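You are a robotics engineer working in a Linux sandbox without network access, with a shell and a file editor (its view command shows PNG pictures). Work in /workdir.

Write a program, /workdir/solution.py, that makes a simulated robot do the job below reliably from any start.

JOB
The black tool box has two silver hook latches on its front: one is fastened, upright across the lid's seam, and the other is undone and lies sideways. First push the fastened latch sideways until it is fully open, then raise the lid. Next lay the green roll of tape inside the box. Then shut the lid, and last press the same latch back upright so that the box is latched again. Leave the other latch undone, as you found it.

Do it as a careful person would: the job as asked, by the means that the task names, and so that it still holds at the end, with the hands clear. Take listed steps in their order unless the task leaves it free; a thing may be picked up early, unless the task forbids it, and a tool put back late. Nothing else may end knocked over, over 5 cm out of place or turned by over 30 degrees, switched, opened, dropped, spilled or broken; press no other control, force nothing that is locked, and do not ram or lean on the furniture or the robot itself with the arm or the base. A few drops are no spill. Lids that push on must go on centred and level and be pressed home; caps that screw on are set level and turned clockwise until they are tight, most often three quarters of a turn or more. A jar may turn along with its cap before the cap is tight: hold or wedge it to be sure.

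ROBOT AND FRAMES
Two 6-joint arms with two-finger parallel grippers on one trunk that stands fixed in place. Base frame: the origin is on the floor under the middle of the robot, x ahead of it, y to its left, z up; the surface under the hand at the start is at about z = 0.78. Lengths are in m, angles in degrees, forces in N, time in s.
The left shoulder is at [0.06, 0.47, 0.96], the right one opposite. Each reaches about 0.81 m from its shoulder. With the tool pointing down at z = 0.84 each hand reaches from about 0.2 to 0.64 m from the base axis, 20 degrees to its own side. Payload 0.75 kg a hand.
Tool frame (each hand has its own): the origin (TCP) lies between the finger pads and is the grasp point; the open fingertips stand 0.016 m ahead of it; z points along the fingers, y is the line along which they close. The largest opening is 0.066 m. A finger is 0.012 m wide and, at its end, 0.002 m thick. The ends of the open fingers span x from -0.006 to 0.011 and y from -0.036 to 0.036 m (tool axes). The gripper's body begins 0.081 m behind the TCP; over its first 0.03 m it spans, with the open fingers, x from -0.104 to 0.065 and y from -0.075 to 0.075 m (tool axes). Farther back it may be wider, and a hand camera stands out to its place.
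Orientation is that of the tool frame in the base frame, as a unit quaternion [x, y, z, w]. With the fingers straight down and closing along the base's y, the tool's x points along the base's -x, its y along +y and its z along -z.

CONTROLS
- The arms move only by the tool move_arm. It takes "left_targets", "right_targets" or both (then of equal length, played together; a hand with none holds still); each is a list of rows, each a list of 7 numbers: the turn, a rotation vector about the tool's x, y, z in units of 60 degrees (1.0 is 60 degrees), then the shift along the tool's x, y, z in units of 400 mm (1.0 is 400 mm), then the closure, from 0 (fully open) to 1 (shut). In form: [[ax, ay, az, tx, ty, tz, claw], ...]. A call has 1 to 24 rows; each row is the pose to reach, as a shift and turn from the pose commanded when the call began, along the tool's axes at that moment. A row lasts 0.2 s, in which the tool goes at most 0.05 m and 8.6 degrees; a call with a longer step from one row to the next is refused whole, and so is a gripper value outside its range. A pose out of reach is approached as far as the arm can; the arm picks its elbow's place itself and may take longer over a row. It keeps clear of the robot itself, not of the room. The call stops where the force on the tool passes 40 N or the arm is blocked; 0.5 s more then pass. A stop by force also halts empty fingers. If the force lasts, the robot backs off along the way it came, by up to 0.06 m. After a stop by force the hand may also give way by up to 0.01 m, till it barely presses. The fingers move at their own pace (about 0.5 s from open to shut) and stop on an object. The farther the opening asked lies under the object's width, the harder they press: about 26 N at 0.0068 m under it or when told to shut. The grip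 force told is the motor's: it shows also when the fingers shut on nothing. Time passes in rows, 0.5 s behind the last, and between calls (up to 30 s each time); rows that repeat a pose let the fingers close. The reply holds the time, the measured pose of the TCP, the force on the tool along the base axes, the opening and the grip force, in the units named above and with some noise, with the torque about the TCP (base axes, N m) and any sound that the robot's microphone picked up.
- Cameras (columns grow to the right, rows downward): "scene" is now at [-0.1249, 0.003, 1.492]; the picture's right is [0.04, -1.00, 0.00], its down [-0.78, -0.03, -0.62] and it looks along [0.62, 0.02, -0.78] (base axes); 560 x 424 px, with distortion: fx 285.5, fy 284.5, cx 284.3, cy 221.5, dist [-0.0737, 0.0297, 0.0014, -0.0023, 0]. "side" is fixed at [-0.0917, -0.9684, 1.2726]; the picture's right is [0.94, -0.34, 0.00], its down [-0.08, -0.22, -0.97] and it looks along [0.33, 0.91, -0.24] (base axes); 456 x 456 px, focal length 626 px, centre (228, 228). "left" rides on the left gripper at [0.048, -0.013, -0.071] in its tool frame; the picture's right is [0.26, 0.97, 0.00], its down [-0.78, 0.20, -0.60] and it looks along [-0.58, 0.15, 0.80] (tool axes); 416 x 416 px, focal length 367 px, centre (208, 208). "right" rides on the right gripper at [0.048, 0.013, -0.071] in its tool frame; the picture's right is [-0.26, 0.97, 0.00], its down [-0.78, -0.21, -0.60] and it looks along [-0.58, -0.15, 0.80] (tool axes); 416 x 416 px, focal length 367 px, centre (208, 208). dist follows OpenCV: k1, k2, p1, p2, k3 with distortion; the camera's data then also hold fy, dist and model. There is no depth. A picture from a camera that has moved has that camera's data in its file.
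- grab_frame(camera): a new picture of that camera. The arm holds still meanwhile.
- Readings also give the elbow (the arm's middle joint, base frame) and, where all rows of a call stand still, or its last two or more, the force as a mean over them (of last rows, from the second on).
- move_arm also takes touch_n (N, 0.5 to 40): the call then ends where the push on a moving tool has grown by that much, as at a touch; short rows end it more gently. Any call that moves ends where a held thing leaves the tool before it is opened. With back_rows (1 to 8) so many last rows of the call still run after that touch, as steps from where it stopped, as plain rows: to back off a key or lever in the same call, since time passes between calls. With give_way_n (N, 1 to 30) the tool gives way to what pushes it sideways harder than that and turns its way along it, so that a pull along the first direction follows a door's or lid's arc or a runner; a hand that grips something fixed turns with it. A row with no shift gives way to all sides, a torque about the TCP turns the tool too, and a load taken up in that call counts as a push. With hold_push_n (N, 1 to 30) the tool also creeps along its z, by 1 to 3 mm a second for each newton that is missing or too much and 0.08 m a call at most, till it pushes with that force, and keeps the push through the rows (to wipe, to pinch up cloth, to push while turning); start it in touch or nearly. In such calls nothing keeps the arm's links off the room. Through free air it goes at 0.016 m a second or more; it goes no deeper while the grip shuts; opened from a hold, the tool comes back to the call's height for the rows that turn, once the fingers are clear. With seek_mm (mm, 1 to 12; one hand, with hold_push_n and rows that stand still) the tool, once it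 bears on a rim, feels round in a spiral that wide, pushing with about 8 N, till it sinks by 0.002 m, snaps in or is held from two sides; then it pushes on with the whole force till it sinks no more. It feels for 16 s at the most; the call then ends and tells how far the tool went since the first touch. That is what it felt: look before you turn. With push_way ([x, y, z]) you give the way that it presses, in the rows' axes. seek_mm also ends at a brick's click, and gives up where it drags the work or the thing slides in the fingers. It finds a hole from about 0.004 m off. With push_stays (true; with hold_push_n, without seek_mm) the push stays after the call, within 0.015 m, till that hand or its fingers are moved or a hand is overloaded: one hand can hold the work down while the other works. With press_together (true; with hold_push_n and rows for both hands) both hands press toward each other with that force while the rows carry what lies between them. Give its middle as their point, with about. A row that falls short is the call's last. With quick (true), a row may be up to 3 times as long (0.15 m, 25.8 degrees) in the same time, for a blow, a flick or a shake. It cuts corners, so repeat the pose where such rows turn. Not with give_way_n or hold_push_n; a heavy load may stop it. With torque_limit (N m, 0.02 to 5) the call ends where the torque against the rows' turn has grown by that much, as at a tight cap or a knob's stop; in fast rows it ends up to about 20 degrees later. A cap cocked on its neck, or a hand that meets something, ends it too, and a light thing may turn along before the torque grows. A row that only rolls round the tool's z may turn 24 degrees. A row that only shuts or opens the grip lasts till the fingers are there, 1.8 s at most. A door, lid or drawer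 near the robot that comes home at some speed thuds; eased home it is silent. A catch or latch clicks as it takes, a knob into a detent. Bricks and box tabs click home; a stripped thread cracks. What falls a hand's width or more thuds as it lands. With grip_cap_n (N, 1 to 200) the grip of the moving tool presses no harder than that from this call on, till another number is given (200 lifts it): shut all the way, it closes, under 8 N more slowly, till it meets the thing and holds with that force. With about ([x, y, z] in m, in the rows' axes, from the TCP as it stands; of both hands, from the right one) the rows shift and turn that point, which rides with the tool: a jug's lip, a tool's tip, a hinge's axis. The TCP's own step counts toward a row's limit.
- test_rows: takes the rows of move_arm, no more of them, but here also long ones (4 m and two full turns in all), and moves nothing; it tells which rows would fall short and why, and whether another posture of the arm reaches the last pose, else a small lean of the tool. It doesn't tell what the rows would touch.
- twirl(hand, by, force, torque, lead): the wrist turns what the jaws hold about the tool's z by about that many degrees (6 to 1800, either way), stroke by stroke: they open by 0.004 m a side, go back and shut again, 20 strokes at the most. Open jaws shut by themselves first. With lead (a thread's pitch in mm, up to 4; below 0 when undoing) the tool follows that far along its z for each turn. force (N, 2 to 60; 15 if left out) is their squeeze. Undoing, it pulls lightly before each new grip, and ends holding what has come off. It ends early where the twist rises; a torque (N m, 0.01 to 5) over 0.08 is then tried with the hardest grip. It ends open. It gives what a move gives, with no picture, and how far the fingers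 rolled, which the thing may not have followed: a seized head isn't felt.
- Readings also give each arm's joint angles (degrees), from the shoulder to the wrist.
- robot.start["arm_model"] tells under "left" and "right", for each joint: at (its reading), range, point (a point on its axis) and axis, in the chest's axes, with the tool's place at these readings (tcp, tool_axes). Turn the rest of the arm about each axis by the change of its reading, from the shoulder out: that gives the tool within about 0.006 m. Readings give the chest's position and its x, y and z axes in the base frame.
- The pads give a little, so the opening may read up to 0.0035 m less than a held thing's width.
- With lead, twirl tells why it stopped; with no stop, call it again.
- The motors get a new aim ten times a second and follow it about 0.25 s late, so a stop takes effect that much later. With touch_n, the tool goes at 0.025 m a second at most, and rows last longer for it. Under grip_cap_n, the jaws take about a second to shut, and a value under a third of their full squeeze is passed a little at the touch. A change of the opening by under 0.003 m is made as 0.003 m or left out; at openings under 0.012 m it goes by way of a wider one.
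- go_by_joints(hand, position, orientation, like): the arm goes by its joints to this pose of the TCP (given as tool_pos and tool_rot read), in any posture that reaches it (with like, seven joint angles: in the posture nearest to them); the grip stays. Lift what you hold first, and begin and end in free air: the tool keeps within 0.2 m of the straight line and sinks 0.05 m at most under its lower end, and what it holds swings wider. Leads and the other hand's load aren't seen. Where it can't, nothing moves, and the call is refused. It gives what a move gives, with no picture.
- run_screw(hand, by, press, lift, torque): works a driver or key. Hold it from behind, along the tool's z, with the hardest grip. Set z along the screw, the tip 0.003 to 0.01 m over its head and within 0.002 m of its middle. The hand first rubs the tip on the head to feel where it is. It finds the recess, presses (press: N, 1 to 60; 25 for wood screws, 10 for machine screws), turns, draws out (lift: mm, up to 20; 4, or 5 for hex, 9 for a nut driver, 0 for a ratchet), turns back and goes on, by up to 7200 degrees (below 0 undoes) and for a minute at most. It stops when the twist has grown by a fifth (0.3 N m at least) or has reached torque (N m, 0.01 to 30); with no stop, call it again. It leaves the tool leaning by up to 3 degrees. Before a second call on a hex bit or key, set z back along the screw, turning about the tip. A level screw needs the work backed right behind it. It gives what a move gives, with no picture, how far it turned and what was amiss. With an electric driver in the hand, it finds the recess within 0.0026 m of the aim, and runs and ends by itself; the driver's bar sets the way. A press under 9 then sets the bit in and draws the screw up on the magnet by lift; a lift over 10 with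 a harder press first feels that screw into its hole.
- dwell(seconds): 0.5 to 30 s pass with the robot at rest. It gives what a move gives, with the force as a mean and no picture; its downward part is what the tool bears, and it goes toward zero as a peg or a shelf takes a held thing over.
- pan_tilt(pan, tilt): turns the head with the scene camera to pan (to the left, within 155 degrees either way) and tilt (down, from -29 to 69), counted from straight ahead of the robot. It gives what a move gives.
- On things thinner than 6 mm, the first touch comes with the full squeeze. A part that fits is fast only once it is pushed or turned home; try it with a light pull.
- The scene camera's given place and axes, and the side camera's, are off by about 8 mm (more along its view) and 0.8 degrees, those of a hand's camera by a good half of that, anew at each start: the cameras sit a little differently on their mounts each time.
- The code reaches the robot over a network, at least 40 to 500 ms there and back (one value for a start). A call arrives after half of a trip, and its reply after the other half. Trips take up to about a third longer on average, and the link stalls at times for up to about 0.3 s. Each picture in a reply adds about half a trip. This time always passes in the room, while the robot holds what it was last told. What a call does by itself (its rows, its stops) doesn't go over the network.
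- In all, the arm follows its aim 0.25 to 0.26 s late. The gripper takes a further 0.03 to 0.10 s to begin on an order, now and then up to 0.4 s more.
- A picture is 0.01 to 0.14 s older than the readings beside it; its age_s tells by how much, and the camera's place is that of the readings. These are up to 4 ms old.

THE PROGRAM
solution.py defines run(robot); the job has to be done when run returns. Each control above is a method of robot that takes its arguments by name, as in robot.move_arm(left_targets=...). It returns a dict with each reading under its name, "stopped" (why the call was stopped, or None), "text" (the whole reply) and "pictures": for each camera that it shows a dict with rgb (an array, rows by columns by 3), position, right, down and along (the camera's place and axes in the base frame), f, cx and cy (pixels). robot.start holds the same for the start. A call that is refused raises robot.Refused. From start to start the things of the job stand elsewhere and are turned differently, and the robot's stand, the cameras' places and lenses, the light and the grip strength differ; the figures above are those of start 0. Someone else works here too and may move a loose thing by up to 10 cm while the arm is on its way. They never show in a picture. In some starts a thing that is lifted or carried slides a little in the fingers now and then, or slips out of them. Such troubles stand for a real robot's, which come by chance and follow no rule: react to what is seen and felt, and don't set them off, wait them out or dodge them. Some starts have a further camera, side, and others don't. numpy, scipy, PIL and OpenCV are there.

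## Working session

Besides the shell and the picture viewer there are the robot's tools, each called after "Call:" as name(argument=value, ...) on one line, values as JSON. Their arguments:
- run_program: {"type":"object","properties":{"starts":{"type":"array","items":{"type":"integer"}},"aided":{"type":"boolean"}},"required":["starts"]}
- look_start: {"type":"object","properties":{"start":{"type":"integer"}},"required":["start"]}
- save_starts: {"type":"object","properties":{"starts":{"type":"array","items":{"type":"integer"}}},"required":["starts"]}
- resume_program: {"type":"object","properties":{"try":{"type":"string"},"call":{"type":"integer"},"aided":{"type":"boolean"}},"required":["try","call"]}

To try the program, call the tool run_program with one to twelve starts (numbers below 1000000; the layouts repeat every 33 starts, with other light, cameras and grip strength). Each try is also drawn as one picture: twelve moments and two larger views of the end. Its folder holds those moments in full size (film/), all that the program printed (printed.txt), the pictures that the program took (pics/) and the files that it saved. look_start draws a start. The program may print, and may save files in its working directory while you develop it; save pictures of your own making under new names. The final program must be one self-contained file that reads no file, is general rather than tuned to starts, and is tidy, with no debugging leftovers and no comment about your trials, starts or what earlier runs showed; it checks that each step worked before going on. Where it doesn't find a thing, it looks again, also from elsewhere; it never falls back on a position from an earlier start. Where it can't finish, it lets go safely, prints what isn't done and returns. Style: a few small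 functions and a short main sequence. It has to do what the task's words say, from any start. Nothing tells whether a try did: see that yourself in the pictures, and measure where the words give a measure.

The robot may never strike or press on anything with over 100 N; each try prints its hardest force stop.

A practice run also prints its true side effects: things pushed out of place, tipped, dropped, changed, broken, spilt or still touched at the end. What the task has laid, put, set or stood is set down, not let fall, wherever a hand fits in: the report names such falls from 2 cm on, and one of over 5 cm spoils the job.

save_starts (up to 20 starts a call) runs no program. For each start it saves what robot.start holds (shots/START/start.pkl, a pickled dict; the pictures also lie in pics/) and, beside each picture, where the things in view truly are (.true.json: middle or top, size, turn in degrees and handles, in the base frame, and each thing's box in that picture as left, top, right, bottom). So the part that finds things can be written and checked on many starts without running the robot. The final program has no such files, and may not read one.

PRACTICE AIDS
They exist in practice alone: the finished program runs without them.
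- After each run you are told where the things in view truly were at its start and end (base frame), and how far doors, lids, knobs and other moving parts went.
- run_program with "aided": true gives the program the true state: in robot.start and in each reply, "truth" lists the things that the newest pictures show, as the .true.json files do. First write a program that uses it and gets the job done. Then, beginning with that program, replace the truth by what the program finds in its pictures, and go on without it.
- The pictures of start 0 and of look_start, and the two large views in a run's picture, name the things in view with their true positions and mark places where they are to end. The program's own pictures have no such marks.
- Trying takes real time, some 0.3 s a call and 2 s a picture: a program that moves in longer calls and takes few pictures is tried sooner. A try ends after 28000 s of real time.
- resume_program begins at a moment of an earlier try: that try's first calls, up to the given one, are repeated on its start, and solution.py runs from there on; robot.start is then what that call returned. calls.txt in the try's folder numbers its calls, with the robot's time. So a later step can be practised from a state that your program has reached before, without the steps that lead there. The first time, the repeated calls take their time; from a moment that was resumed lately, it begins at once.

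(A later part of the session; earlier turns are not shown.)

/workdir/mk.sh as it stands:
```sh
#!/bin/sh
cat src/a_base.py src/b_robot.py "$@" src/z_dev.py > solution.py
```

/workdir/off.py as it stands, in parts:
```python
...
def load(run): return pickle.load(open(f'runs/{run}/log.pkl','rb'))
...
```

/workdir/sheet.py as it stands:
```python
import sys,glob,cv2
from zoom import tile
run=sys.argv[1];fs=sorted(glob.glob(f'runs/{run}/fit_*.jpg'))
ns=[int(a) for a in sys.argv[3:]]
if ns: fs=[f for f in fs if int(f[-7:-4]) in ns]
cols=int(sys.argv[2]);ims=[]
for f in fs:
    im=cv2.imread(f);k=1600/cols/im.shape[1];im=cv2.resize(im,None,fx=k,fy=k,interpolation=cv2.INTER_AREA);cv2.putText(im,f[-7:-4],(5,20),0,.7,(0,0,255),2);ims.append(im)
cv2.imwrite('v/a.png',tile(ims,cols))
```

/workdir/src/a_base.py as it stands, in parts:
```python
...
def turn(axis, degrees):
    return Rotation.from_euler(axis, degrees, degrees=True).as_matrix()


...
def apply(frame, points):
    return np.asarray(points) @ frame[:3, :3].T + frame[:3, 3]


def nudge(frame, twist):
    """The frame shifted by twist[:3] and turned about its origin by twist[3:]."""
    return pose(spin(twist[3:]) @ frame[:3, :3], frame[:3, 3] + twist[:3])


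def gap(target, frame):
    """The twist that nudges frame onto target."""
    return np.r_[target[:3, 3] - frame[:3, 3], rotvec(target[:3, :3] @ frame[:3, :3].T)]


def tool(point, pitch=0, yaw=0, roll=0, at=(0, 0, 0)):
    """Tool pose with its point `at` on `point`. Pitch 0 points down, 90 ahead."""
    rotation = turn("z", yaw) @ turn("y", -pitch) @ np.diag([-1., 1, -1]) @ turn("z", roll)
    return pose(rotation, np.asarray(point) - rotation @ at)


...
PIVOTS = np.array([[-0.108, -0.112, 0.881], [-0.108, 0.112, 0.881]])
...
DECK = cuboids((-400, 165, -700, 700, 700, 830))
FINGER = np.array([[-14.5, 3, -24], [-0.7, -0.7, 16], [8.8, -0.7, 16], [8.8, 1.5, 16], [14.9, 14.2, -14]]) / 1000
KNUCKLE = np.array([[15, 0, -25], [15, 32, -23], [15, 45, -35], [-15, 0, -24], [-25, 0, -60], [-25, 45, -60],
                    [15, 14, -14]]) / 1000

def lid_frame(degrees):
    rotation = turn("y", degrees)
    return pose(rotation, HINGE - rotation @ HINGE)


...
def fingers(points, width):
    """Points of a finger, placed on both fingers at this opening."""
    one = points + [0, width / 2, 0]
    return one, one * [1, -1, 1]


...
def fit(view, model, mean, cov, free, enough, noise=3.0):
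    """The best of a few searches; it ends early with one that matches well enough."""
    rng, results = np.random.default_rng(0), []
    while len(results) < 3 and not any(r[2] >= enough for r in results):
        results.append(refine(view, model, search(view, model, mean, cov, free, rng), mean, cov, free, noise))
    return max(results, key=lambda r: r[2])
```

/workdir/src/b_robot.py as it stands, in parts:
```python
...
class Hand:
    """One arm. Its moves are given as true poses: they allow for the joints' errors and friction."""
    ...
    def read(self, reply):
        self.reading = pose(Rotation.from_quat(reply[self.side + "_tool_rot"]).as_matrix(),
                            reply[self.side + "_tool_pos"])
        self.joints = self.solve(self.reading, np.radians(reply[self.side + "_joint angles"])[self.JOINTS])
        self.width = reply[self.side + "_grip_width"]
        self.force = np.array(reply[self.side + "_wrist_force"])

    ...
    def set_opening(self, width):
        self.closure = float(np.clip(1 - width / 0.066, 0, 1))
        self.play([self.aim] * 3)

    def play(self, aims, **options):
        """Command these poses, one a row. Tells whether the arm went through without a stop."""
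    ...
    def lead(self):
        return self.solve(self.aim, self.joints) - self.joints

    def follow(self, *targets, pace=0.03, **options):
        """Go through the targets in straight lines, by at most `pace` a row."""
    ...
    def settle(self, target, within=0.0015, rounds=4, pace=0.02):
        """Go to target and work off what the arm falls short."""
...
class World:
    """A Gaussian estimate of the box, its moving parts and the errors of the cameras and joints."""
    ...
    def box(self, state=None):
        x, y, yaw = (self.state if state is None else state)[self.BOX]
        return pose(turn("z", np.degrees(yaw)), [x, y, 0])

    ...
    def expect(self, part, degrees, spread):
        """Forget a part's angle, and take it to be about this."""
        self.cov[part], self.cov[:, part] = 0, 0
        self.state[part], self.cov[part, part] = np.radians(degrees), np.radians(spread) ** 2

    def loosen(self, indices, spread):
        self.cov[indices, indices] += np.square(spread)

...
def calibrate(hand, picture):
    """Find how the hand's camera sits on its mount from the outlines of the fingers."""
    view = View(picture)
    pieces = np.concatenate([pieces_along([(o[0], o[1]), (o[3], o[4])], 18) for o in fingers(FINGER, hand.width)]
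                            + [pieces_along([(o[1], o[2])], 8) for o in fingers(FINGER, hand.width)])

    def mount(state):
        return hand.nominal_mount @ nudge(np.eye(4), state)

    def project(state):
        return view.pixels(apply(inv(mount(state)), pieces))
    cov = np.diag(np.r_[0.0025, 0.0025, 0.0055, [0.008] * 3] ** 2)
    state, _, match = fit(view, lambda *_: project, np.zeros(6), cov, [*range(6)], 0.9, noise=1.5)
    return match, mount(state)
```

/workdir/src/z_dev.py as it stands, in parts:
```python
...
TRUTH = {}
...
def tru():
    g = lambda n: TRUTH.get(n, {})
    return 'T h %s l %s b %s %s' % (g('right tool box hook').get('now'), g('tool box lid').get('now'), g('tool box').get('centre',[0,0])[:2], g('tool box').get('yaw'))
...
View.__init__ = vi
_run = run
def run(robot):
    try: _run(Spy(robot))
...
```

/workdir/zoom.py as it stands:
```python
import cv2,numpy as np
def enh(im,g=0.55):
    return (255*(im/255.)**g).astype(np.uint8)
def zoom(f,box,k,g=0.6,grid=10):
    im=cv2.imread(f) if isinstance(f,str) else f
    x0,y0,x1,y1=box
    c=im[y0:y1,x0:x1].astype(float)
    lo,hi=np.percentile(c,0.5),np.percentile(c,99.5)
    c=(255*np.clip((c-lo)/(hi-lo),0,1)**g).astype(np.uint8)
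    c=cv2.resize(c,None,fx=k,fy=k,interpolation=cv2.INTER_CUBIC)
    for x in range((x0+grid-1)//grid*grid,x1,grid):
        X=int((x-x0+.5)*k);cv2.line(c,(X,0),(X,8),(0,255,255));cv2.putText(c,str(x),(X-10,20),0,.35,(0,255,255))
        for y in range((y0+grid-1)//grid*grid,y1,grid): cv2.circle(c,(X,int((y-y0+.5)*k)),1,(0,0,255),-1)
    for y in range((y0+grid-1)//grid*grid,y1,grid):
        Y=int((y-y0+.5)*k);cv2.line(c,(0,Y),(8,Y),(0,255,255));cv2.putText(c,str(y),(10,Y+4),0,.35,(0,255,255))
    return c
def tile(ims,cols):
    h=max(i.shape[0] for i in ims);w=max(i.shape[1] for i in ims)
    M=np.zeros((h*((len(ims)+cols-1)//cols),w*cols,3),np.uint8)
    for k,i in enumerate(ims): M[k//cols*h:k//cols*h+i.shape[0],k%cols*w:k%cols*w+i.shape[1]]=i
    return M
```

Call:
run_program(starts=[0], aided=true)

```text
start 0: the program ran to its end; ended at 92 s after 74 calls; force stops 0; side effects: tool box lid is still touched; picture: runs/009_start0/film.png
truly, at the start (base frame, m): right tool box hook middle [0.279, 0.032, 0.905], turned to 0.0 degrees (shut 0.0, open 90.0); tool box lid middle [0.388, 0.15, 0.947], turned to -0.0 degrees (shut 0.0, open 105.0); insulating tape middle [0.409, -0.116, 0.789], turned -10.0 degrees; left tool box hook middle [0.279, 0.238, 0.875], turned to 90.0 degrees (shut 0.0, open 90.0); tool box middle [0.39, 0.15, 0.841], turned -90.0 degrees; spare heating element middle [0.578, 0.109, 0.793], turned 60.0 degrees; steel parts dish middle [0.57, 0.28, 0.801], turned -90.0 degrees; stick of solder middle [0.59, 0.17, 0.782], turned -84.0 degrees; soldering iron rest middle [0.569, -0.03, 0.8], turned -90.0 degrees
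truly, at the end (base frame, m): right tool box hook middle [0.279, 0.039, 0.905], turned to 0.0 degrees (shut 0.0, open 90.0); tool box lid middle [0.389, 0.156, 0.947], turned to -0.0 degrees (shut 0.0, open 105.0); insulating tape middle [0.409, -0.116, 0.789], turned -10.0 degrees; left tool box hook middle [0.282, 0.245, 0.875], turned to 90.0 degrees (shut 0.0, open 90.0); tool box middle [0.391, 0.156, 0.841], turned -91.0 degrees; soldering iron rest middle [0.569, -0.03, 0.8], turned -90.0 degrees; new pointed soldering bit middle [0.586, 0.05, 0.783], turned -90.0 degrees; spare heating element middle [0.578, 0.109, 0.793], turned 60.0 degrees; stick of solder middle [0.59, 0.17, 0.782], turned -84.0 degrees; mains transformer middle [0.67, -0.123, 0.81], turned -79.0 degrees; spare fuse carrier middle [0.683, 0.06, 0.787], turned -80.0 degrees; amplifier treble knob middle [0.74, 0.013, 0.826], turned to -0.0 degrees (shut -135.0, open 135.0); amplifier bass knob middle [0.74, 0.069, 0.826], turned to -0.0 degrees (shut -135.0, open 135.0); amplifier volume knob middle [0.74, 0.126, 0.826], turned to -0.0 degrees (shut -135.0, open 135.0); test bulb switch middle [0.814, -0.017, 0.94], turned to -11.0 degrees (shut -11.0, open 11.0); stiff test lead middle [0.785, -0.213, 0.935]
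truly, parts that move: right tool box hook turns from 0 (shut) to 90 (open) degrees: 0 at the start, 0 to 90 on the way, 0 at the end; tool box lid turns from 0 (shut) to 105 (open) degrees: -0 at the start, -0 to -0 on the way, -0 at the end; left tool box hook turns from 0 (shut) to 90 (open) degrees: 90 at the start, 90 to 90 on the way, 90 at the end; amplifier treble knob turns from -135 (shut) to 135 (open) degrees: -0 at the start, -0 to -0 on the way, -0 at the end; amplifier bass knob turns from -135 (shut) to 135 (open) degrees: -0 at the start, -0 to -0 on the way, -0 at the end; test bulb switch turns from -11 (shut) to 11 (open) degrees: -11 at the start, -11 to -11 on the way, -11 at the end; amplifier volume knob turns from -135 (shut) to 135 (open) degrees: -0 at the start, -0 to -0 on the way, -0 at the end
] -90.0
90 -38 -12 tip [  8.2 -38.4 -26. ] lag [ 0.2 -5.3 15.3] F [-0.9  5.8 -8.3] T h 88.0 l -0.0 b [0.39, 0.15] -90.0
  look 57 left match 0.78 shift [ 1.4 -0.1  0.6] [-0.  88.2] [393.2 145.2  -1. ] T h 87.9 l -0.0 b [0.39, 0.15] -90.0
       tip [  6.6 -38.3 -25.3] lag [ 0.2 -5.3 15.3] F [-0.9  5.8 -8.3] T h 87.9 l -0.0 b [0.39, 0.15] -90.0
80 -40 -5 tip [  8.6 -41.  -20.6] lag [-2.1 -5.  17.8] F [  1.5  -2.2 -10.5] T h 85.4 l -0.0 b [0.39, 0.15] -90.0
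70 -40 2 tip [ 10.1 -41.6 -11.4] lag [-0.4 -2.9 18.6] F [  1.1  -1.7 -11.5] T h 75.4 l -0.0 b [0.39, 0.15] -90.0
60 -39 9 tip [  9.9 -39.1  -1.3] lag [ 2.2  0.1 15.2] F [ 0.4 -8.1 -9.5] T h 60.2 l -0.0 b [0.39, 0.15] -90.0
  look 61 left match 0.85 shift [-0.4  0.1  0.3] [-0.  59.9] [393.  145.2  -0.8] T h 60.2 l -0.0 b [0.39, 0.15] -90.0
       tip [ 10.5 -39.   -0.9] lag [ 2.2  0.1 15.2] F [ 0.4 -8.1 -9.5] T h 60.2 l -0.0 b [0.39, 0.15] -90.0
50 -37 15 tip [  9.  -38.1   5. ] lag [ 3.6 -2.3 19.1] F [ -2.6   1.1 -11.1] T h 52.1 l -0.0 b [0.39, 0.15] -90.0
40 -34 21 tip [  8.7 -33.9  14. ] lag [ 3.8  2.1 14.6] F [ -2.1 -18.3  -8.7] T h 38.7 l -0.0 b [0.39, 0.15] -90.0
30 -29 27 tip [  7.8 -29.5  20.6] lag [ 3.5  2.5 14.1] F [ -0.8 -13.6  -9.1] T h 28.6 l -0.0 b [0.39, 0.15] -90.0
  look 65 left match 0.90 shift [-0.1 -0.1  0.8] [-0.  28.1] [392.9 145.1  -0.8] T h 28.6 l -0.0 b [0.39, 0.15] -90.0
       tip [  7.9 -29.7  21.4] lag [ 3.5  2.5 14.1] F [ -0.8 -13.6  -9.1] T h 28.6 l -0.0 b [0.39, 0.15] -90.0
20 -24 32 tip [  4.4 -24.7  29.6] lag [ 0.7  2.5 12.7] F [  1.2 -17.9  -7.8] T h 18.6 l -0.0 b [0.39, 0.15] -90.0
10 -18 35 tip [  5.2 -18.2  33.9] lag [-2.4  0.5 10.9] F [  0.9 -19.4  -6.7] T h 8.8 l -0.0 b [0.39, 0.15] -90.0
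0 -12 38 tip [  8.2 -11.8  38.2] lag [-2.3  2.5 11.2] F [  5.3 -16.2  -8.1] T h -0.0 l -0.0 b [0.39, 0.151] -90.0
  look 69 left match 0.86 shift [-0.2 -0.6  0.1] [-0.  -0.1] [392.9 145.6  -0.8] T h -0.0 l -0.0 b [0.39, 0.151] -90.0
       tip [  8.4 -12.5  38.2] lag [-2.3  2.5 11.2] F [  5.3 -16.2  -8.1] T h -0.0 l -0.0 b [0.39, 0.151] -90.0
-10 -5 40 tip [ 9.  -7.1 40.8] lag [ 1.1  5.8 11.8] F [  1.9 -23.3  -8.8] T h -0.0 l -0.0 b [0.391, 0.155] -91.0
  look 74 left match 0.93 shift [ 0.3 -7.1 -0.1] [-0.   0.1] [393.9 149.   -1.5] T h 0.0 l -0.0 b [0.391, 0.156] -91.0
       tip [ 50.  -32.   39.7] lag [-1.7 -2.1 -0.9] F [ 1.1 14.2  1.1] T h 0.0 l -0.0 b [0.391, 0.156] -91.0
right [6.4 3.4 1.6] [-0.2  1.3 -2.3 -0.3  4.6 -0.1] [-3.8 -2.5 16.7] T h 0.0 l -0.0 b [0.391, 0.156] -91.0
```

```bash
cd /workdir && head -48 runs/009_start0/printed.txt
```

```text
cal 1.0
cal 1.0
  look 4 scene match 0.91 shift  [-0.  0.] [376.  151.2   1.4] T h 0.0 l -0.0 b [0.39, 0.15] -90.0
  look 6 left match 0.90 shift [-25.1 -14.5   1.7] [0. 0.] [387.6 153.2   0.9] T h 0.0 l -0.0 b [0.39, 0.15] -90.0
  look 8 right match 0.92 shift [-1.4  8.8  1.3] [0. 0.] [385.4 149.3   0.1] T h 0.0 l -0.0 b [0.39, 0.15] -90.0
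  look 12 right match 0.96 shift [ 0.7 -0.1  1.7] [0. 0.] [385.4 149.4   0.1] T h 0.0 l -0.0 b [0.39, 0.15] -90.0
right [ 2.8 -0.6  5.6] [ 0.1  0.9  0.1  0.2 -0.1 -0.3] [3.2 1.3 6.7] T h 0.0 l -0.0 b [0.39, 0.15] -90.0
right [4.3 1.8 1.8] [ 0.1  1.  -1.4  0.1  2.6 -0.2] [ 3.3  3.9 18.5] T h 0.0 l -0.0 b [0.39, 0.15] -90.0
  look 20 left match 0.87 shift [-3.9  4.3 -2. ] [-0.  0.] [390.1 146.9   0. ] T h 0.0 l -0.0 b [0.39, 0.15] -90.0
       tip [69.1 24.5 49.5] lag [-1.1 -2.1 -0.8] F [ 1.2  9.5 -1. ] T h 0.0 l -0.0 b [0.39, 0.15] -90.0
  look 23 left match 0.87 shift [0.2 0.7 0.2] [-0.  -0.1] [390.6 146.5  -0.1] T h 0.0 l -0.0 b [0.39, 0.15] -90.0
       tip [25.2 11.  44.5] lag [-3.5  0.1 -6.2] F [-0.3 -3.   5.1] T h 0.0 l -0.0 b [0.39, 0.15] -90.0
  look 28 left match 0.91 shift [ 0.2 -0.1  0.4] [0.  0.1] [390.9 146.6  -0.3] T h 0.0 l -0.0 b [0.39, 0.15] -90.0
       tip [14.4  2.2 43.8] lag [-0.7 -3.1 13. ] F [-1.4  1.5 -6.7] T h 0.0 l -0.0 b [0.39, 0.15] -90.0
0 -8 44 tip [14.9 -7.9 44.5] lag [-1.8 -1.9 -1.9] F [-0.7 16.  -1.2] T h 0.0 l -0.0 b [0.39, 0.15] -90.0
  look 30 left match 0.89 shift [ 0.5 -0.2 -0.3] [ 0.  -0.5] [390.6 146.7  -0.3] T h 0.0 l -0.0 b [0.39, 0.15] -90.0
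       tip [14.4 -8.2 44.3] lag [-1.8 -1.9 -1.9] F [-0.7 16.  -1.2] T h 0.0 l -0.0 b [0.39, 0.15] -90.0
10 -14 43 tip [ 14.2 -13.3  42.9] lag [-1.2 -2.9 -2.3] F [-2.6 17.6 -0.3] T h 5.9 l -0.0 b [0.39, 0.15] -90.0
20 -21 39 tip [ 12.5 -20.8  38.7] lag [-0.5 -2.9 -0.5] F [-2.3 19.5  1.1] T h 18.3 l -0.0 b [0.39, 0.15] -90.0
30 -26 35 tip [ 10.5 -25.7  36.2] lag [-0.7 -3.4 -2.4] F [-4.  18.3  1.3] T h 27.5 l -0.0 b [0.39, 0.15] -90.0
  look 34 left match 0.89 shift [1.  0.1 0.3] [ 0.  27.6] [390.7 146.5  -0.4] T h 27.5 l -0.0 b [0.39, 0.15] -90.0
       tip [  9.7 -25.5  36.4] lag [-0.7 -3.4 -2.4] F [-4.  18.3  1.3] T h 27.5 l -0.0 b [0.39, 0.15] -90.0
40 -31 30 tip [  9.7 -31.3  31. ] lag [-2.7 -4.3 -1.9] F [-2.4 19.2  2.1] T h 39.9 l -0.0 b [0.39, 0.15] -90.0
50 -34 25 tip [  8.6 -34.7  25.6] lag [-0.7 -2.4 -3.6] F [-4.1 17.2  3.5] T h 49.5 l -0.0 b [0.39, 0.15] -90.0
60 -37 19 tip [  9.4 -37.6  19.9] lag [-2.5 -3.3 -4.2] F [-2.  17.2  3.7] T h 60.2 l -0.0 b [0.39, 0.15] -90.0
  look 38 left match 0.93 shift [ 0.3  0.1 -0.5] [ 0.  60.1] [390.6 146.4  -0.5] T h 60.3 l -0.0 b [0.39, 0.15] -90.0
       tip [  9.2 -37.5  19.3] lag [-2.5 -3.3 -4.2] F [-2.  17.2  3.7] T h 60.3 l -0.0 b [0.39, 0.15] -90.0
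70 -38 12 tip [  7.6 -38.7  14.7] lag [-0.9 -1.8 -7.1] F [-2.1 12.7  5.1] T h 68.0 l -0.0 b [0.39, 0.15] -90.0
80 -39 5 tip [  8.3 -38.1   2.9] lag [-5.1  0.4 -8.9] F [ 1.2 -3.4  7.3] T h 86.1 l -0.0 b [0.39, 0.15] -90.0
90 -38 -1 tip [  8.1 -37.4   0.5] lag [ -5.8  -0.1 -10.6] F [-0.5 -3.6 11.5] T h 90.0 l -0.0 b [0.39, 0.15] -90.0
  look 42 left match 0.90 shift [-0.2 -0.  -0.1] [ 0.  89.3] [390.9 146.3  -0.5] T h 90.0 l -0.0 b [0.39, 0.15] -90.0
       tip [  8.4 -37.5   0.5] lag [ -5.8  -0.1 -10.6] F [-0.5 -3.6 11.5] T h 90.0 l -0.0 b [0.39, 0.15] -90.0
100 -36 -8 tip [  7.6 -41.3   0.8] lag [ -6.4   4.9 -18.9] F [  1.5 -13.8  15.6] T h 90.0 l -0.0 b [0.39, 0.15] -90.0
110 -33 -14 tip [  6.7 -38.1   0.6] lag [ -7.9  10.9 -34. ] F [  0.2 -12.3  25.5] T h 90.0 l -0.0 b [0.39, 0.15] -90.0
  look 48 left match 0.94 shift [ 0.3 -1.1 -0.1] [ 0.  90.2] [390.8 146.9  -0.6] T h 90.0 l -0.0 b [0.39, 0.15] -90.0
       tip [ 49.3 -35.7  10.8] lag [-3.6 -4.  18.1] F [ 0.4 -3.9 -7.8] T h 90.0 l -0.0 b [0.39, 0.15] -90.0
  look 51 left match 0.91 shift [-0.3  0.7 -2.5] [ 0.  90.6] [392.1 146.   -0.8] T h 90.0 l -0.0 b [0.39, 0.15] -90.0
       tip [ 35.2 -38.2 -30.5] lag [-4.1 -1.1 -3.2] F [ 1.4 15.4  3.7] T h 90.0 l -0.0 b [0.39, 0.15] -90.0
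  look 54 left match 0.82 shift [-2.5  0.6 -0. ] [-0.  90.3] [393.4 145.3  -0.9] T h 90.0 l -0.0 b [0.39, 0.15] -90.0
       tip [  9.7 -37.1 -33.1] lag [ 0.  -4.5 -2.2] F [-2.7 12.2  3.1] T h 90.0 l -0.0 b [0.39, 0.15] -90.0
100 -35 -18 tip [  8.5 -35.1 -34.7] lag [ 0.1 -3.3 11.4] F [  0.6 -12.7  -8.5] T h 90.0 l -0.0 b [0.39, 0.15] -90.0
90 -38 -12 tip [  8.2 -38.4 -26. ] lag [ 0.2 -5.3 15.3] F [-0.9  5.8 -8.3] T h 88.0 l -0.0 b [0.39, 0.15] -90.0
  look 57 left match 0.78 shift [ 1.4 -0.1  0.6] [-0.  88.2] [393.2 145.2  -1. ] T h 87.9 l -0.0 b [0.39, 0.15] -90.0
       tip [  6.6 -38.3 -25.3] lag [ 0.2 -5.3 15.3] F [-0.9  5.8 -8.3] T h 87.9 l -0.0 b [0.39, 0.15] -90.0
80 -40 -5 tip [  8.6 -41.  -20.6] lag [-2.1 -5.  17.8] F [  1.5  -2.2 -10.5] T h 85.4 l -0.0 b [0.39, 0.15] -90.0
70 -40 2 tip [ 10.1 -41.6 -11.4] lag [-0.4 -2.9 18.6] F [  1.1  -1.7 -11.5] T h 75.4 l -0.0 b [0.39, 0.15] -90.0
60 -39 9 tip [  9.9 -39.1  -1.3] lag [ 2.2  0.1 15.2] F [ 0.4 -8.1 -9.5] T h 60.2 l -0.0 b [0.39, 0.15] -90.0
  look 61 left match 0.85 shift [-0.4  0.1  0.3] [-0.  59.9] [393.  145.2  -0.8] T h 60.2 l -0.0 b [0.39, 0.15] -90.0
```

```bash
cd /workdir && python3 - <<'EOF'
import numpy as np,re
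T0=np.array([4,0,16.])
for P in ([[-14.5, 3, -24], [-0.7, -0.7, 16], [8.8, -0.7, 16], [8.8, 1.5, 16], [14.9, 14.2, -14]],):
    print((T0+1.04*(np.array(P)-T0)).round(1).tolist())
s=open('src/a_base.py').read()
s=s.replace("[[-14.5, 3, -24], [-0.7, -0.7, 16], [8.8, -0.7, 16], [8.8, 1.5, 16], [14.9, 14.2, -14]]","[[-15.2, 3.1, -25.6], [-0.9, -0.7, 16], [9, -0.7, 16], [9, 1.6, 16], [15.3, 14.8, -15.2]]")
s=s.replace("one = points + [0, width / 2, 0]","one = points + [0, 0.52 * width, 0]")
s=s.replace("""[[15, 0, -25], [15, 32, -23], [15, 45, -35], [-15, 0, -24], [-25, 0, -60], [-25, 45, -60],
                    [15, 14, -14]]""","""[[15, 0, -27], [15, 33, -25], [15, 47, -37], [-16, 0, -26], [-26, 0, -63], [-26, 47, -63],
                    [15, 15, -15]]""")
open('src/a_base.py','w').write(s)
s=open('src/b_robot.py').read()
s=s.replace("fit(view, lambda *_: project, np.zeros(6), cov,","fit(view, lambda *_: project, np.r_[0, 0.0006, -0.004, 0, 0, 0], cov,")
open('src/b_robot.py','w').write(s)
s=open('src/z_dev.py').read()
s=s.replace("_run = run\n","""import base64
CHECK = {}
def checkpoint(world, name):
    d = {k: v for k, v in world.__dict__.items() if k not in ('robot', 'hands')}
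    CHECK[name] = (world.robot.n, d, {s: {k: v for k, v in h.__dict__.items() if k != 'robot'} for s, h in world.hands.items()}, dict(TRUTH))
    CHECK[name] = pickle.loads(pickle.dumps(CHECK[name])); print('CHECKPOINT', name, world.robot.n); pickle.dump(CHECK, open('check.pkl', 'wb'))
def restored(robot):
    n, d, hands, t = pickle.loads(base64.b64decode(SAVED)); w = World.__new__(World); w.__dict__.update(d); w.robot = robot; robot.n = n; w.hands = {}; TRUTH.update(t)
    for s, hd in hands.items():
        h = w.hands[s] = Hand.__new__(Hand); h.__dict__.update(hd); h.robot = robot
    return w
_run = run
""")
open('src/z_dev.py','w').write(s)
open('embed.py','w').write('''import sys,pickle,base64
c=pickle.load(open(f'runs/{sys.argv[1]}/check.pkl','rb'))[sys.argv[2]]
open('solution.py','a').write('\\nSAVED=%r\\n'%base64.b64encode(pickle.dumps(c)));print('call',c[0])
''')
EOF
cat > x4.py <<'EOF'

def heading(hand, point):
    return np.degrees(np.arctan2(*(point[:2] - hand.points[0, :2])[::-1]))

def run(robot):
    world = World(robot); left, right = world.hands['left'], world.hands['right']
    for h in (left, right):
        m, h.mount = calibrate(h, robot.start['pictures'][h.side]); print('cal', m)
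    right.follow(tool([0.25, -0.33, 1.08])); left.follow(tool([0.25, 0.36, 1.12]))
    robot.pan_tilt(pan=5, tilt=52)
    world.look('scene')
    TIP = np.array([-0.0009, 0.0335, 0.016])
    def at(off, a, b, pitch=45, yaw=-10, roll=0):
        return world.box() @ tool(PIVOTS[0] + [0.004 - off / 1000, a / 1000, b / 1000], pitch, yaw, roll, at=TIP)
    def look():
        world.loosen([0, 1, 2], [.002, .003, .01]); world.expect(4, TRUTH['right tool box hook']['now'], 3); world.look('left')
    left.follow(tool([0.15, 0.2, 1.1], 20), at(160, 60, 110, 20, 0)); world.look('left')
    spot = apply(world.box(), [0.02, -0.16, 0.9595]); yaw = heading(right, spot)
    END = [0.009, 0, 0.016]
    right.follow(tool(spot + [0, -0.04, 0.1], 20, yaw, at=END)); world.look('right')
    right.set_opening(0)
    right.follow(tool(spot + [0, 0, -0.002], 30, yaw, at=END), pace=0.01)
    right.play([right.aim] * 16, hold_push_n=12, push_way=(right.aim[:3, :3].T @ [0, 0, -1]).tolist(), push_stays=True)
    print('right', (apply(right.frame, END) - spot) * 1000, np.degrees(right.lead()), right.force)
    left.settle(at(40, 10, 45)); look()
    left.settle(at(13.5, 4, 44.5)); look()
    path = []
    for th in range(0, 101, 10):
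        a, b = (turn('x', th) @ [0, -8, 38])[1:]
        path.append(at(np.interp(th, [15, 45], [13.5, 9]), a, b + 6.5))
    left.follow(*path, pace=0.005); print(tru())
    left.follow(at(12, -35, 15), at(50, -35, 20)); look()
    right.follow(nudge(right.frame, np.r_[0, 0, 0.12, 0, 0, 0])); print(np.degrees(right.lead()))
    right.follow(tool([0.25, -0.33, 1.08])); print(np.degrees(right.lead()))
    checkpoint(world, 'open')
    lid_test(world)

def lid_test(world):
    left = world.hands['left']; robot = world.robot
    def lip(lid, under, out, pitch=75):
        return world.box() @ tool(apply(lid_frame(lid), [-0.104 - out, 0, 0.909 - under]), pitch, -15, at=[-0.0009, 0, 0.016])
    left.settle(lip(0, 0.0, 0.05, 65)); world.look('left')
    left.set_opening(0.02)
    left.settle(lip(0, 0.016, 0.03)); world.look('left')
    left.settle(lip(0, 0.016, 0.006))
    for lid in (2, 5, 10, 15, 25, 20, 15, 25, 35, 45, 55, 60, 65, 70, 75, 80, 85, 90, 95, 100):
        left.follow(lip(lid, np.interp(lid, [0, 40], [0.008, 0]), 0.006), pace=0.008); print(lid, gap(left.aim, left.reading)[:3] * 1000, left.force, tru())
        if lid in (10, 45, 65): world.expect(3, TRUTH['tool box lid']['now'], 2); world.look('left')
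    left.follow(lip(45, 0.03, 0.03, 45))
    left.set_opening(0.066)
    world.expect(3, TRUTH['tool box lid']['now'], 2); world.look('left')
    left.follow(tool([0.22, 0.36, 1.15]))
    world.look('scene')
    checkpoint(world, 'raised')
EOF
./mk.sh x4.py
```

```text
[[-15.2, 3.1, -25.6], [-0.9, -0.7, 16.0], [9.0, -0.7, 16.0], [9.0, 1.6, 16.0], [15.3, 14.8, -15.2]]
```

Call:
run_program(starts=[0], aided=true)

```text
start 0: the program ran to its end; ended at 99 s after 62 calls; force stops 0; side effects: none; picture: runs/010_start0/film.png
truly, at the start (base frame, m): right tool box hook middle [0.279, 0.032, 0.905], turned to 0.0 degrees (shut 0.0, open 90.0); tool box lid middle [0.388, 0.15, 0.947], turned to -0.0 degrees (shut 0.0, open 105.0); insulating tape middle [0.409, -0.116, 0.789], turned -10.0 degrees; left tool box hook middle [0.279, 0.238, 0.875], turned to 90.0 degrees (shut 0.0, open 90.0); tool box middle [0.39, 0.15, 0.841], turned -90.0 degrees; spare heating element middle [0.578, 0.109, 0.793], turned 60.0 degrees; steel parts dish middle [0.57, 0.28, 0.801], turned -90.0 degrees; stick of solder middle [0.59, 0.17, 0.782], turned -84.0 degrees; soldering iron rest middle [0.569, -0.03, 0.8], turned -90.0 degrees
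truly, at the end (base frame, m): right tool box hook middle [0.279, 0.014, 0.875], turned to 90.0 degrees (shut 0.0, open 90.0); tool box lid middle [0.565, 0.15, 0.998], turned to 105.0 degrees (shut 0.0, open 105.0); insulating tape middle [0.409, -0.116, 0.789], turned -10.0 degrees; tool box top [0.391, 0.15, 0.784], turned -90.0 degrees; left tool box hook middle [0.28, 0.238, 0.875], turned to 90.0 degrees (shut 0.0, open 90.0); tool box middle [0.391, 0.15, 0.841], turned -90.0 degrees
truly, parts that move: right tool box hook turns from 0 (shut) to 90 (open) degrees: 0 at the start, 0 to 90 on the way, 90 at the end; tool box lid turns from 0 (shut) to 105 (open) degrees: -0 at the start, -0 to 105 on the way, 105 at the end; left tool box hook turns from 0 (shut) to 90 (open) degrees: 90 at the start, 90 to 90 on the way, 90 at the end; amplifier treble knob turns from -135 (shut) to 135 (open) degrees: -0 at the start, -0 to -0 on the way, -0 at the end; amplifier bass knob turns from -135 (shut) to 135 (open) degrees: -0 at the start, -0 to -0 on the way, -0 at the end; test bulb switch turns from -11 (shut) to 11 (open) degrees: -11 at the start, -11 to -11 on the way, -11 at the end; amplifier volume knob turns from -135 (shut) to 135 (open) degrees: -0 at the start, -0 to -0 on the way, -0 at the end
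88.1 146.4  -0.4] T h 90.0 l -0.0 b [0.39, 0.15] -90.0
[ 0.4  1.  -5.9 -0.6  4.3  0.2]
[ 0.8  1.  -4.1 -0.6  3.4  1.2]
CHECKPOINT open 26
  look 29 left match 0.81 shift [-3.3  0.8 -0.8] [ 0.  89.9] [392. 144.  -1.] T h 90.0 l -0.0 b [0.39, 0.15] -90.0
  look 33 left match 0.76 shift [-0.   0.2  0.2] [ 0.  89.9] [392.  144.2  -1.1] T h 90.0 l -0.0 b [0.39, 0.15] -90.0
2 [-0.4 -1.3  8. ] [ -1.   -2.9 -15.4] T h 90.0 l 2.0 b [0.39, 0.15] -90.0
5 [-0.3 -0.9  7.1] [-0.1  0.4 -7.7] T h 90.0 l 5.5 b [0.39, 0.15] -90.0
10 [ 0.8 -1.5  8. ] [ -1.1  -0.4 -14.6] T h 90.0 l 10.3 b [0.39, 0.15] -90.0
  look 38 left match 0.89 shift [-2.9 -1.9 -0.2] [10.2 89.9] [391.8 144.4  -1.1] T h 90.0 l 10.3 b [0.39, 0.15] -90.0
15 [3.2 0.1 8.5] [ -3.5  -2.5 -12.7] T h 90.0 l 15.4 b [0.39, 0.15] -90.0
25 [2.5 1.4 9. ] [ -3.8  -3.7 -12.4] T h 90.0 l 25.9 b [0.391, 0.15] -90.0
20 [ 1.   1.8 -3.6] [ 0.2 -3.5  5.4] T h 90.0 l 20.6 b [0.391, 0.15] -90.0
15 [ 0.9  1.8 -2.6] [-2.3 -0.9  5.4] T h 90.0 l 15.6 b [0.391, 0.15] -90.0
25 [ 0.8 -0.3 11. ] [ -1.3  -1.7 -13.3] T h 90.0 l 25.9 b [0.391, 0.15] -90.0
35 [ 1.7 -0.2 11.7] [ -1.4  -1.  -10.9] T h 90.0 l 35.8 b [0.391, 0.15] -90.0
45 [ 0.8  0.6 10.8] [ -2.7  -2.6 -10.2] T h 90.0 l 46.7 b [0.391, 0.15] -90.0
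  look 46 left match 0.81 shift [ 0.4 -0.8  0.1] [45.1 89.9] [391.7 144.4  -1. ] T h 90.0 l 46.8 b [0.391, 0.15] -90.0
55 [ 0.   0.7 10.8] [-2.7 -0.8 -9.1] T h 90.0 l 56.6 b [0.391, 0.15] -90.0
60 [ 2.6 -1.8 -2.9] [-8.5  9.3 -2.7] T h 90.0 l 61.3 b [0.391, 0.15] -90.0
65 [ 3.1 -2.9 -1.8] [-9.6  9.1 -1.8] T h 90.0 l 66.2 b [0.391, 0.15] -90.0
  look 50 left match 0.59 shift [1.3 2.4 1.9] [66.8 89.9] [392.1 144.1  -1.1] T h 90.0 l 66.2 b [0.391, 0.15] -90.0
70 [ 2.9 -2.5 -1.9] [-8.2  9.4 -2.7] T h 90.0 l 74.8 b [0.391, 0.15] -90.0
75 [ 2.8 -3.  -1.6] [-9.2  9.4 -4. ] T h 90.0 l 105.0 b [0.391, 0.15] -90.0
80 [ 2.1 -2.9 -1.6] [-10.2   8.9  -3.5] T h 90.0 l 105.0 b [0.391, 0.15] -90.0
85 [ 2.2 -2.7 -0.2] [-10.4   9.2  -3.7] T h 90.0 l 105.0 b [0.391, 0.15] -90.0
90 [ 3.  -2.8 -1.5] [-9.6  9.6 -3.6] T h 90.0 l 105.0 b [0.391, 0.15] -90.0
95 [ 3.4 -2.5 -1.1] [-10.1   7.1  -1. ] T h 90.0 l 105.0 b [0.391, 0.15] -90.0
100 [ 3.  -2.5 -0.7] [-11.4   8.9  -2.2] T h 90.0 l 105.0 b [0.391, 0.15] -90.0
  look 60 left match 0.89 shift [ 0.9 -0.2  1.9] [104.7  89.9] [392.3 144.1  -1.2] T h 90.0 l 105.0 b [0.391, 0.15] -90.0
  look 62 scene match 0.92 shift  [104.6  89.9] [392.5 144.7  -1.1] T h 90.0 l 105.0 b [0.391, 0.15] -90.0
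CHECKPOINT raised 62
```

```bash
cd /workdir && head -28 runs/010_start0/printed.txt
```

```text
cal 1.0
cal 1.0
  look 4 scene match 0.91 shift  [-0.  0.] [375.7 151.2   1.3] T h 0.0 l -0.0 b [0.39, 0.15] -90.0
  look 6 left match 0.92 shift [-22.7 -14.3  -1.2] [0. 0.] [386.2 152.4   0.9] T h 0.0 l -0.0 b [0.39, 0.15] -90.0
  look 8 right match 0.92 shift [-0.5 10.2 -1.1] [0. 0.] [383.9 148.1   0.1] T h 0.0 l -0.0 b [0.39, 0.15] -90.0
right [ 1.7  3.3 -2.2] [ 0.3  1.4 -1.2 -0.3  1.9  0.5] [ 3.4  3.5 17.7]
  look 16 left match 0.89 shift [-2.   4.   0.5] [ 0.  -0.1] [387.9 145.4  -0. ] T h 0.0 l -0.0 b [0.39, 0.15] -90.0
  look 21 left match 0.90 shift [ 0.5 -0.2  0.1] [ 0.  -0.1] [388.4 145.8  -0.3] T h 0.0 l -0.0 b [0.39, 0.15] -90.0
T h 90.0 l -0.0 b [0.39, 0.15] -90.0
  look 24 left match 0.92 shift [ 0.8 -0.9 -0.1] [ 0.  89.9] [388.1 146.4  -0.4] T h 90.0 l -0.0 b [0.39, 0.15] -90.0
[ 0.4  1.  -5.9 -0.6  4.3  0.2]
[ 0.8  1.  -4.1 -0.6  3.4  1.2]
CHECKPOINT open 26
  look 29 left match 0.81 shift [-3.3  0.8 -0.8] [ 0.  89.9] [392. 144.  -1.] T h 90.0 l -0.0 b [0.39, 0.15] -90.0
  look 33 left match 0.76 shift [-0.   0.2  0.2] [ 0.  89.9] [392.  144.2  -1.1] T h 90.0 l -0.0 b [0.39, 0.15] -90.0
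2 [-0.4 -1.3  8. ] [ -1.   -2.9 -15.4] T h 90.0 l 2.0 b [0.39, 0.15] -90.0
5 [-0.3 -0.9  7.1] [-0.1  0.4 -7.7] T h 90.0 l 5.5 b [0.39, 0.15] -90.0
10 [ 0.8 -1.5  8. ] [ -1.1  -0.4 -14.6] T h 90.0 l 10.3 b [0.39, 0.15] -90.0
  look 38 left match 0.89 shift [-2.9 -1.9 -0.2] [10.2 89.9] [391.8 144.4  -1.1] T h 90.0 l 10.3 b [0.39, 0.15] -90.0
15 [3.2 0.1 8.5] [ -3.5  -2.5 -12.7] T h 90.0 l 15.4 b [0.39, 0.15] -90.0
25 [2.5 1.4 9. ] [ -3.8  -3.7 -12.4] T h 90.0 l 25.9 b [0.391, 0.15] -90.0
20 [ 1.   1.8 -3.6] [ 0.2 -3.5  5.4] T h 90.0 l 20.6 b [0.391, 0.15] -90.0
15 [ 0.9  1.8 -2.6] [-2.3 -0.9  5.4] T h 90.0 l 15.6 b [0.391, 0.15] -90.0
25 [ 0.8 -0.3 11. ] [ -1.3  -1.7 -13.3] T h 90.0 l 25.9 b [0.391, 0.15] -90.0
35 [ 1.7 -0.2 11.7] [ -1.4  -1.  -10.9] T h 90.0 l 35.8 b [0.391, 0.15] -90.0
45 [ 0.8  0.6 10.8] [ -2.7  -2.6 -10.2] T h 90.0 l 46.7 b [0.391, 0.15] -90.0
  look 46 left match 0.81 shift [ 0.4 -0.8  0.1] [45.1 89.9] [391.7 144.4  -1. ] T h 90.0 l 46.8 b [0.391, 0.15] -90.0
55 [ 0.   0.7 10.8] [-2.7 -0.8 -9.1] T h 90.0 l 56.6 b [0.391, 0.15] -90.0
```

View /workdir/runs/010_start0/film.png

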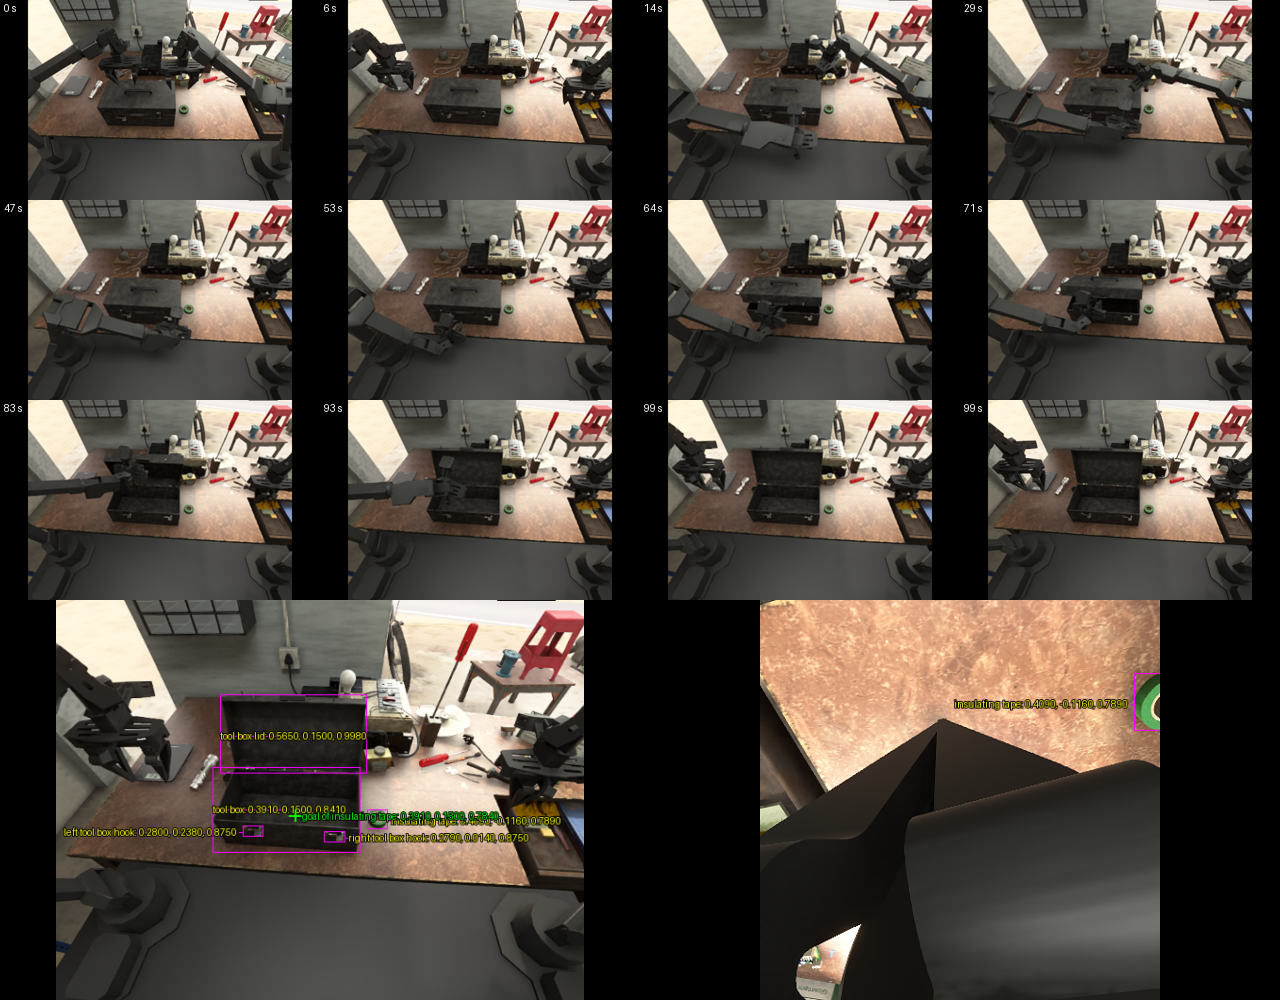

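```bash
cd /workdir && python3 sheet.py 010_start0 2 8 46 60 62; grep -c . runs/010_start0/printed.txt; grep '!!' runs/010_start0/printed.txt
```

```text
41
```

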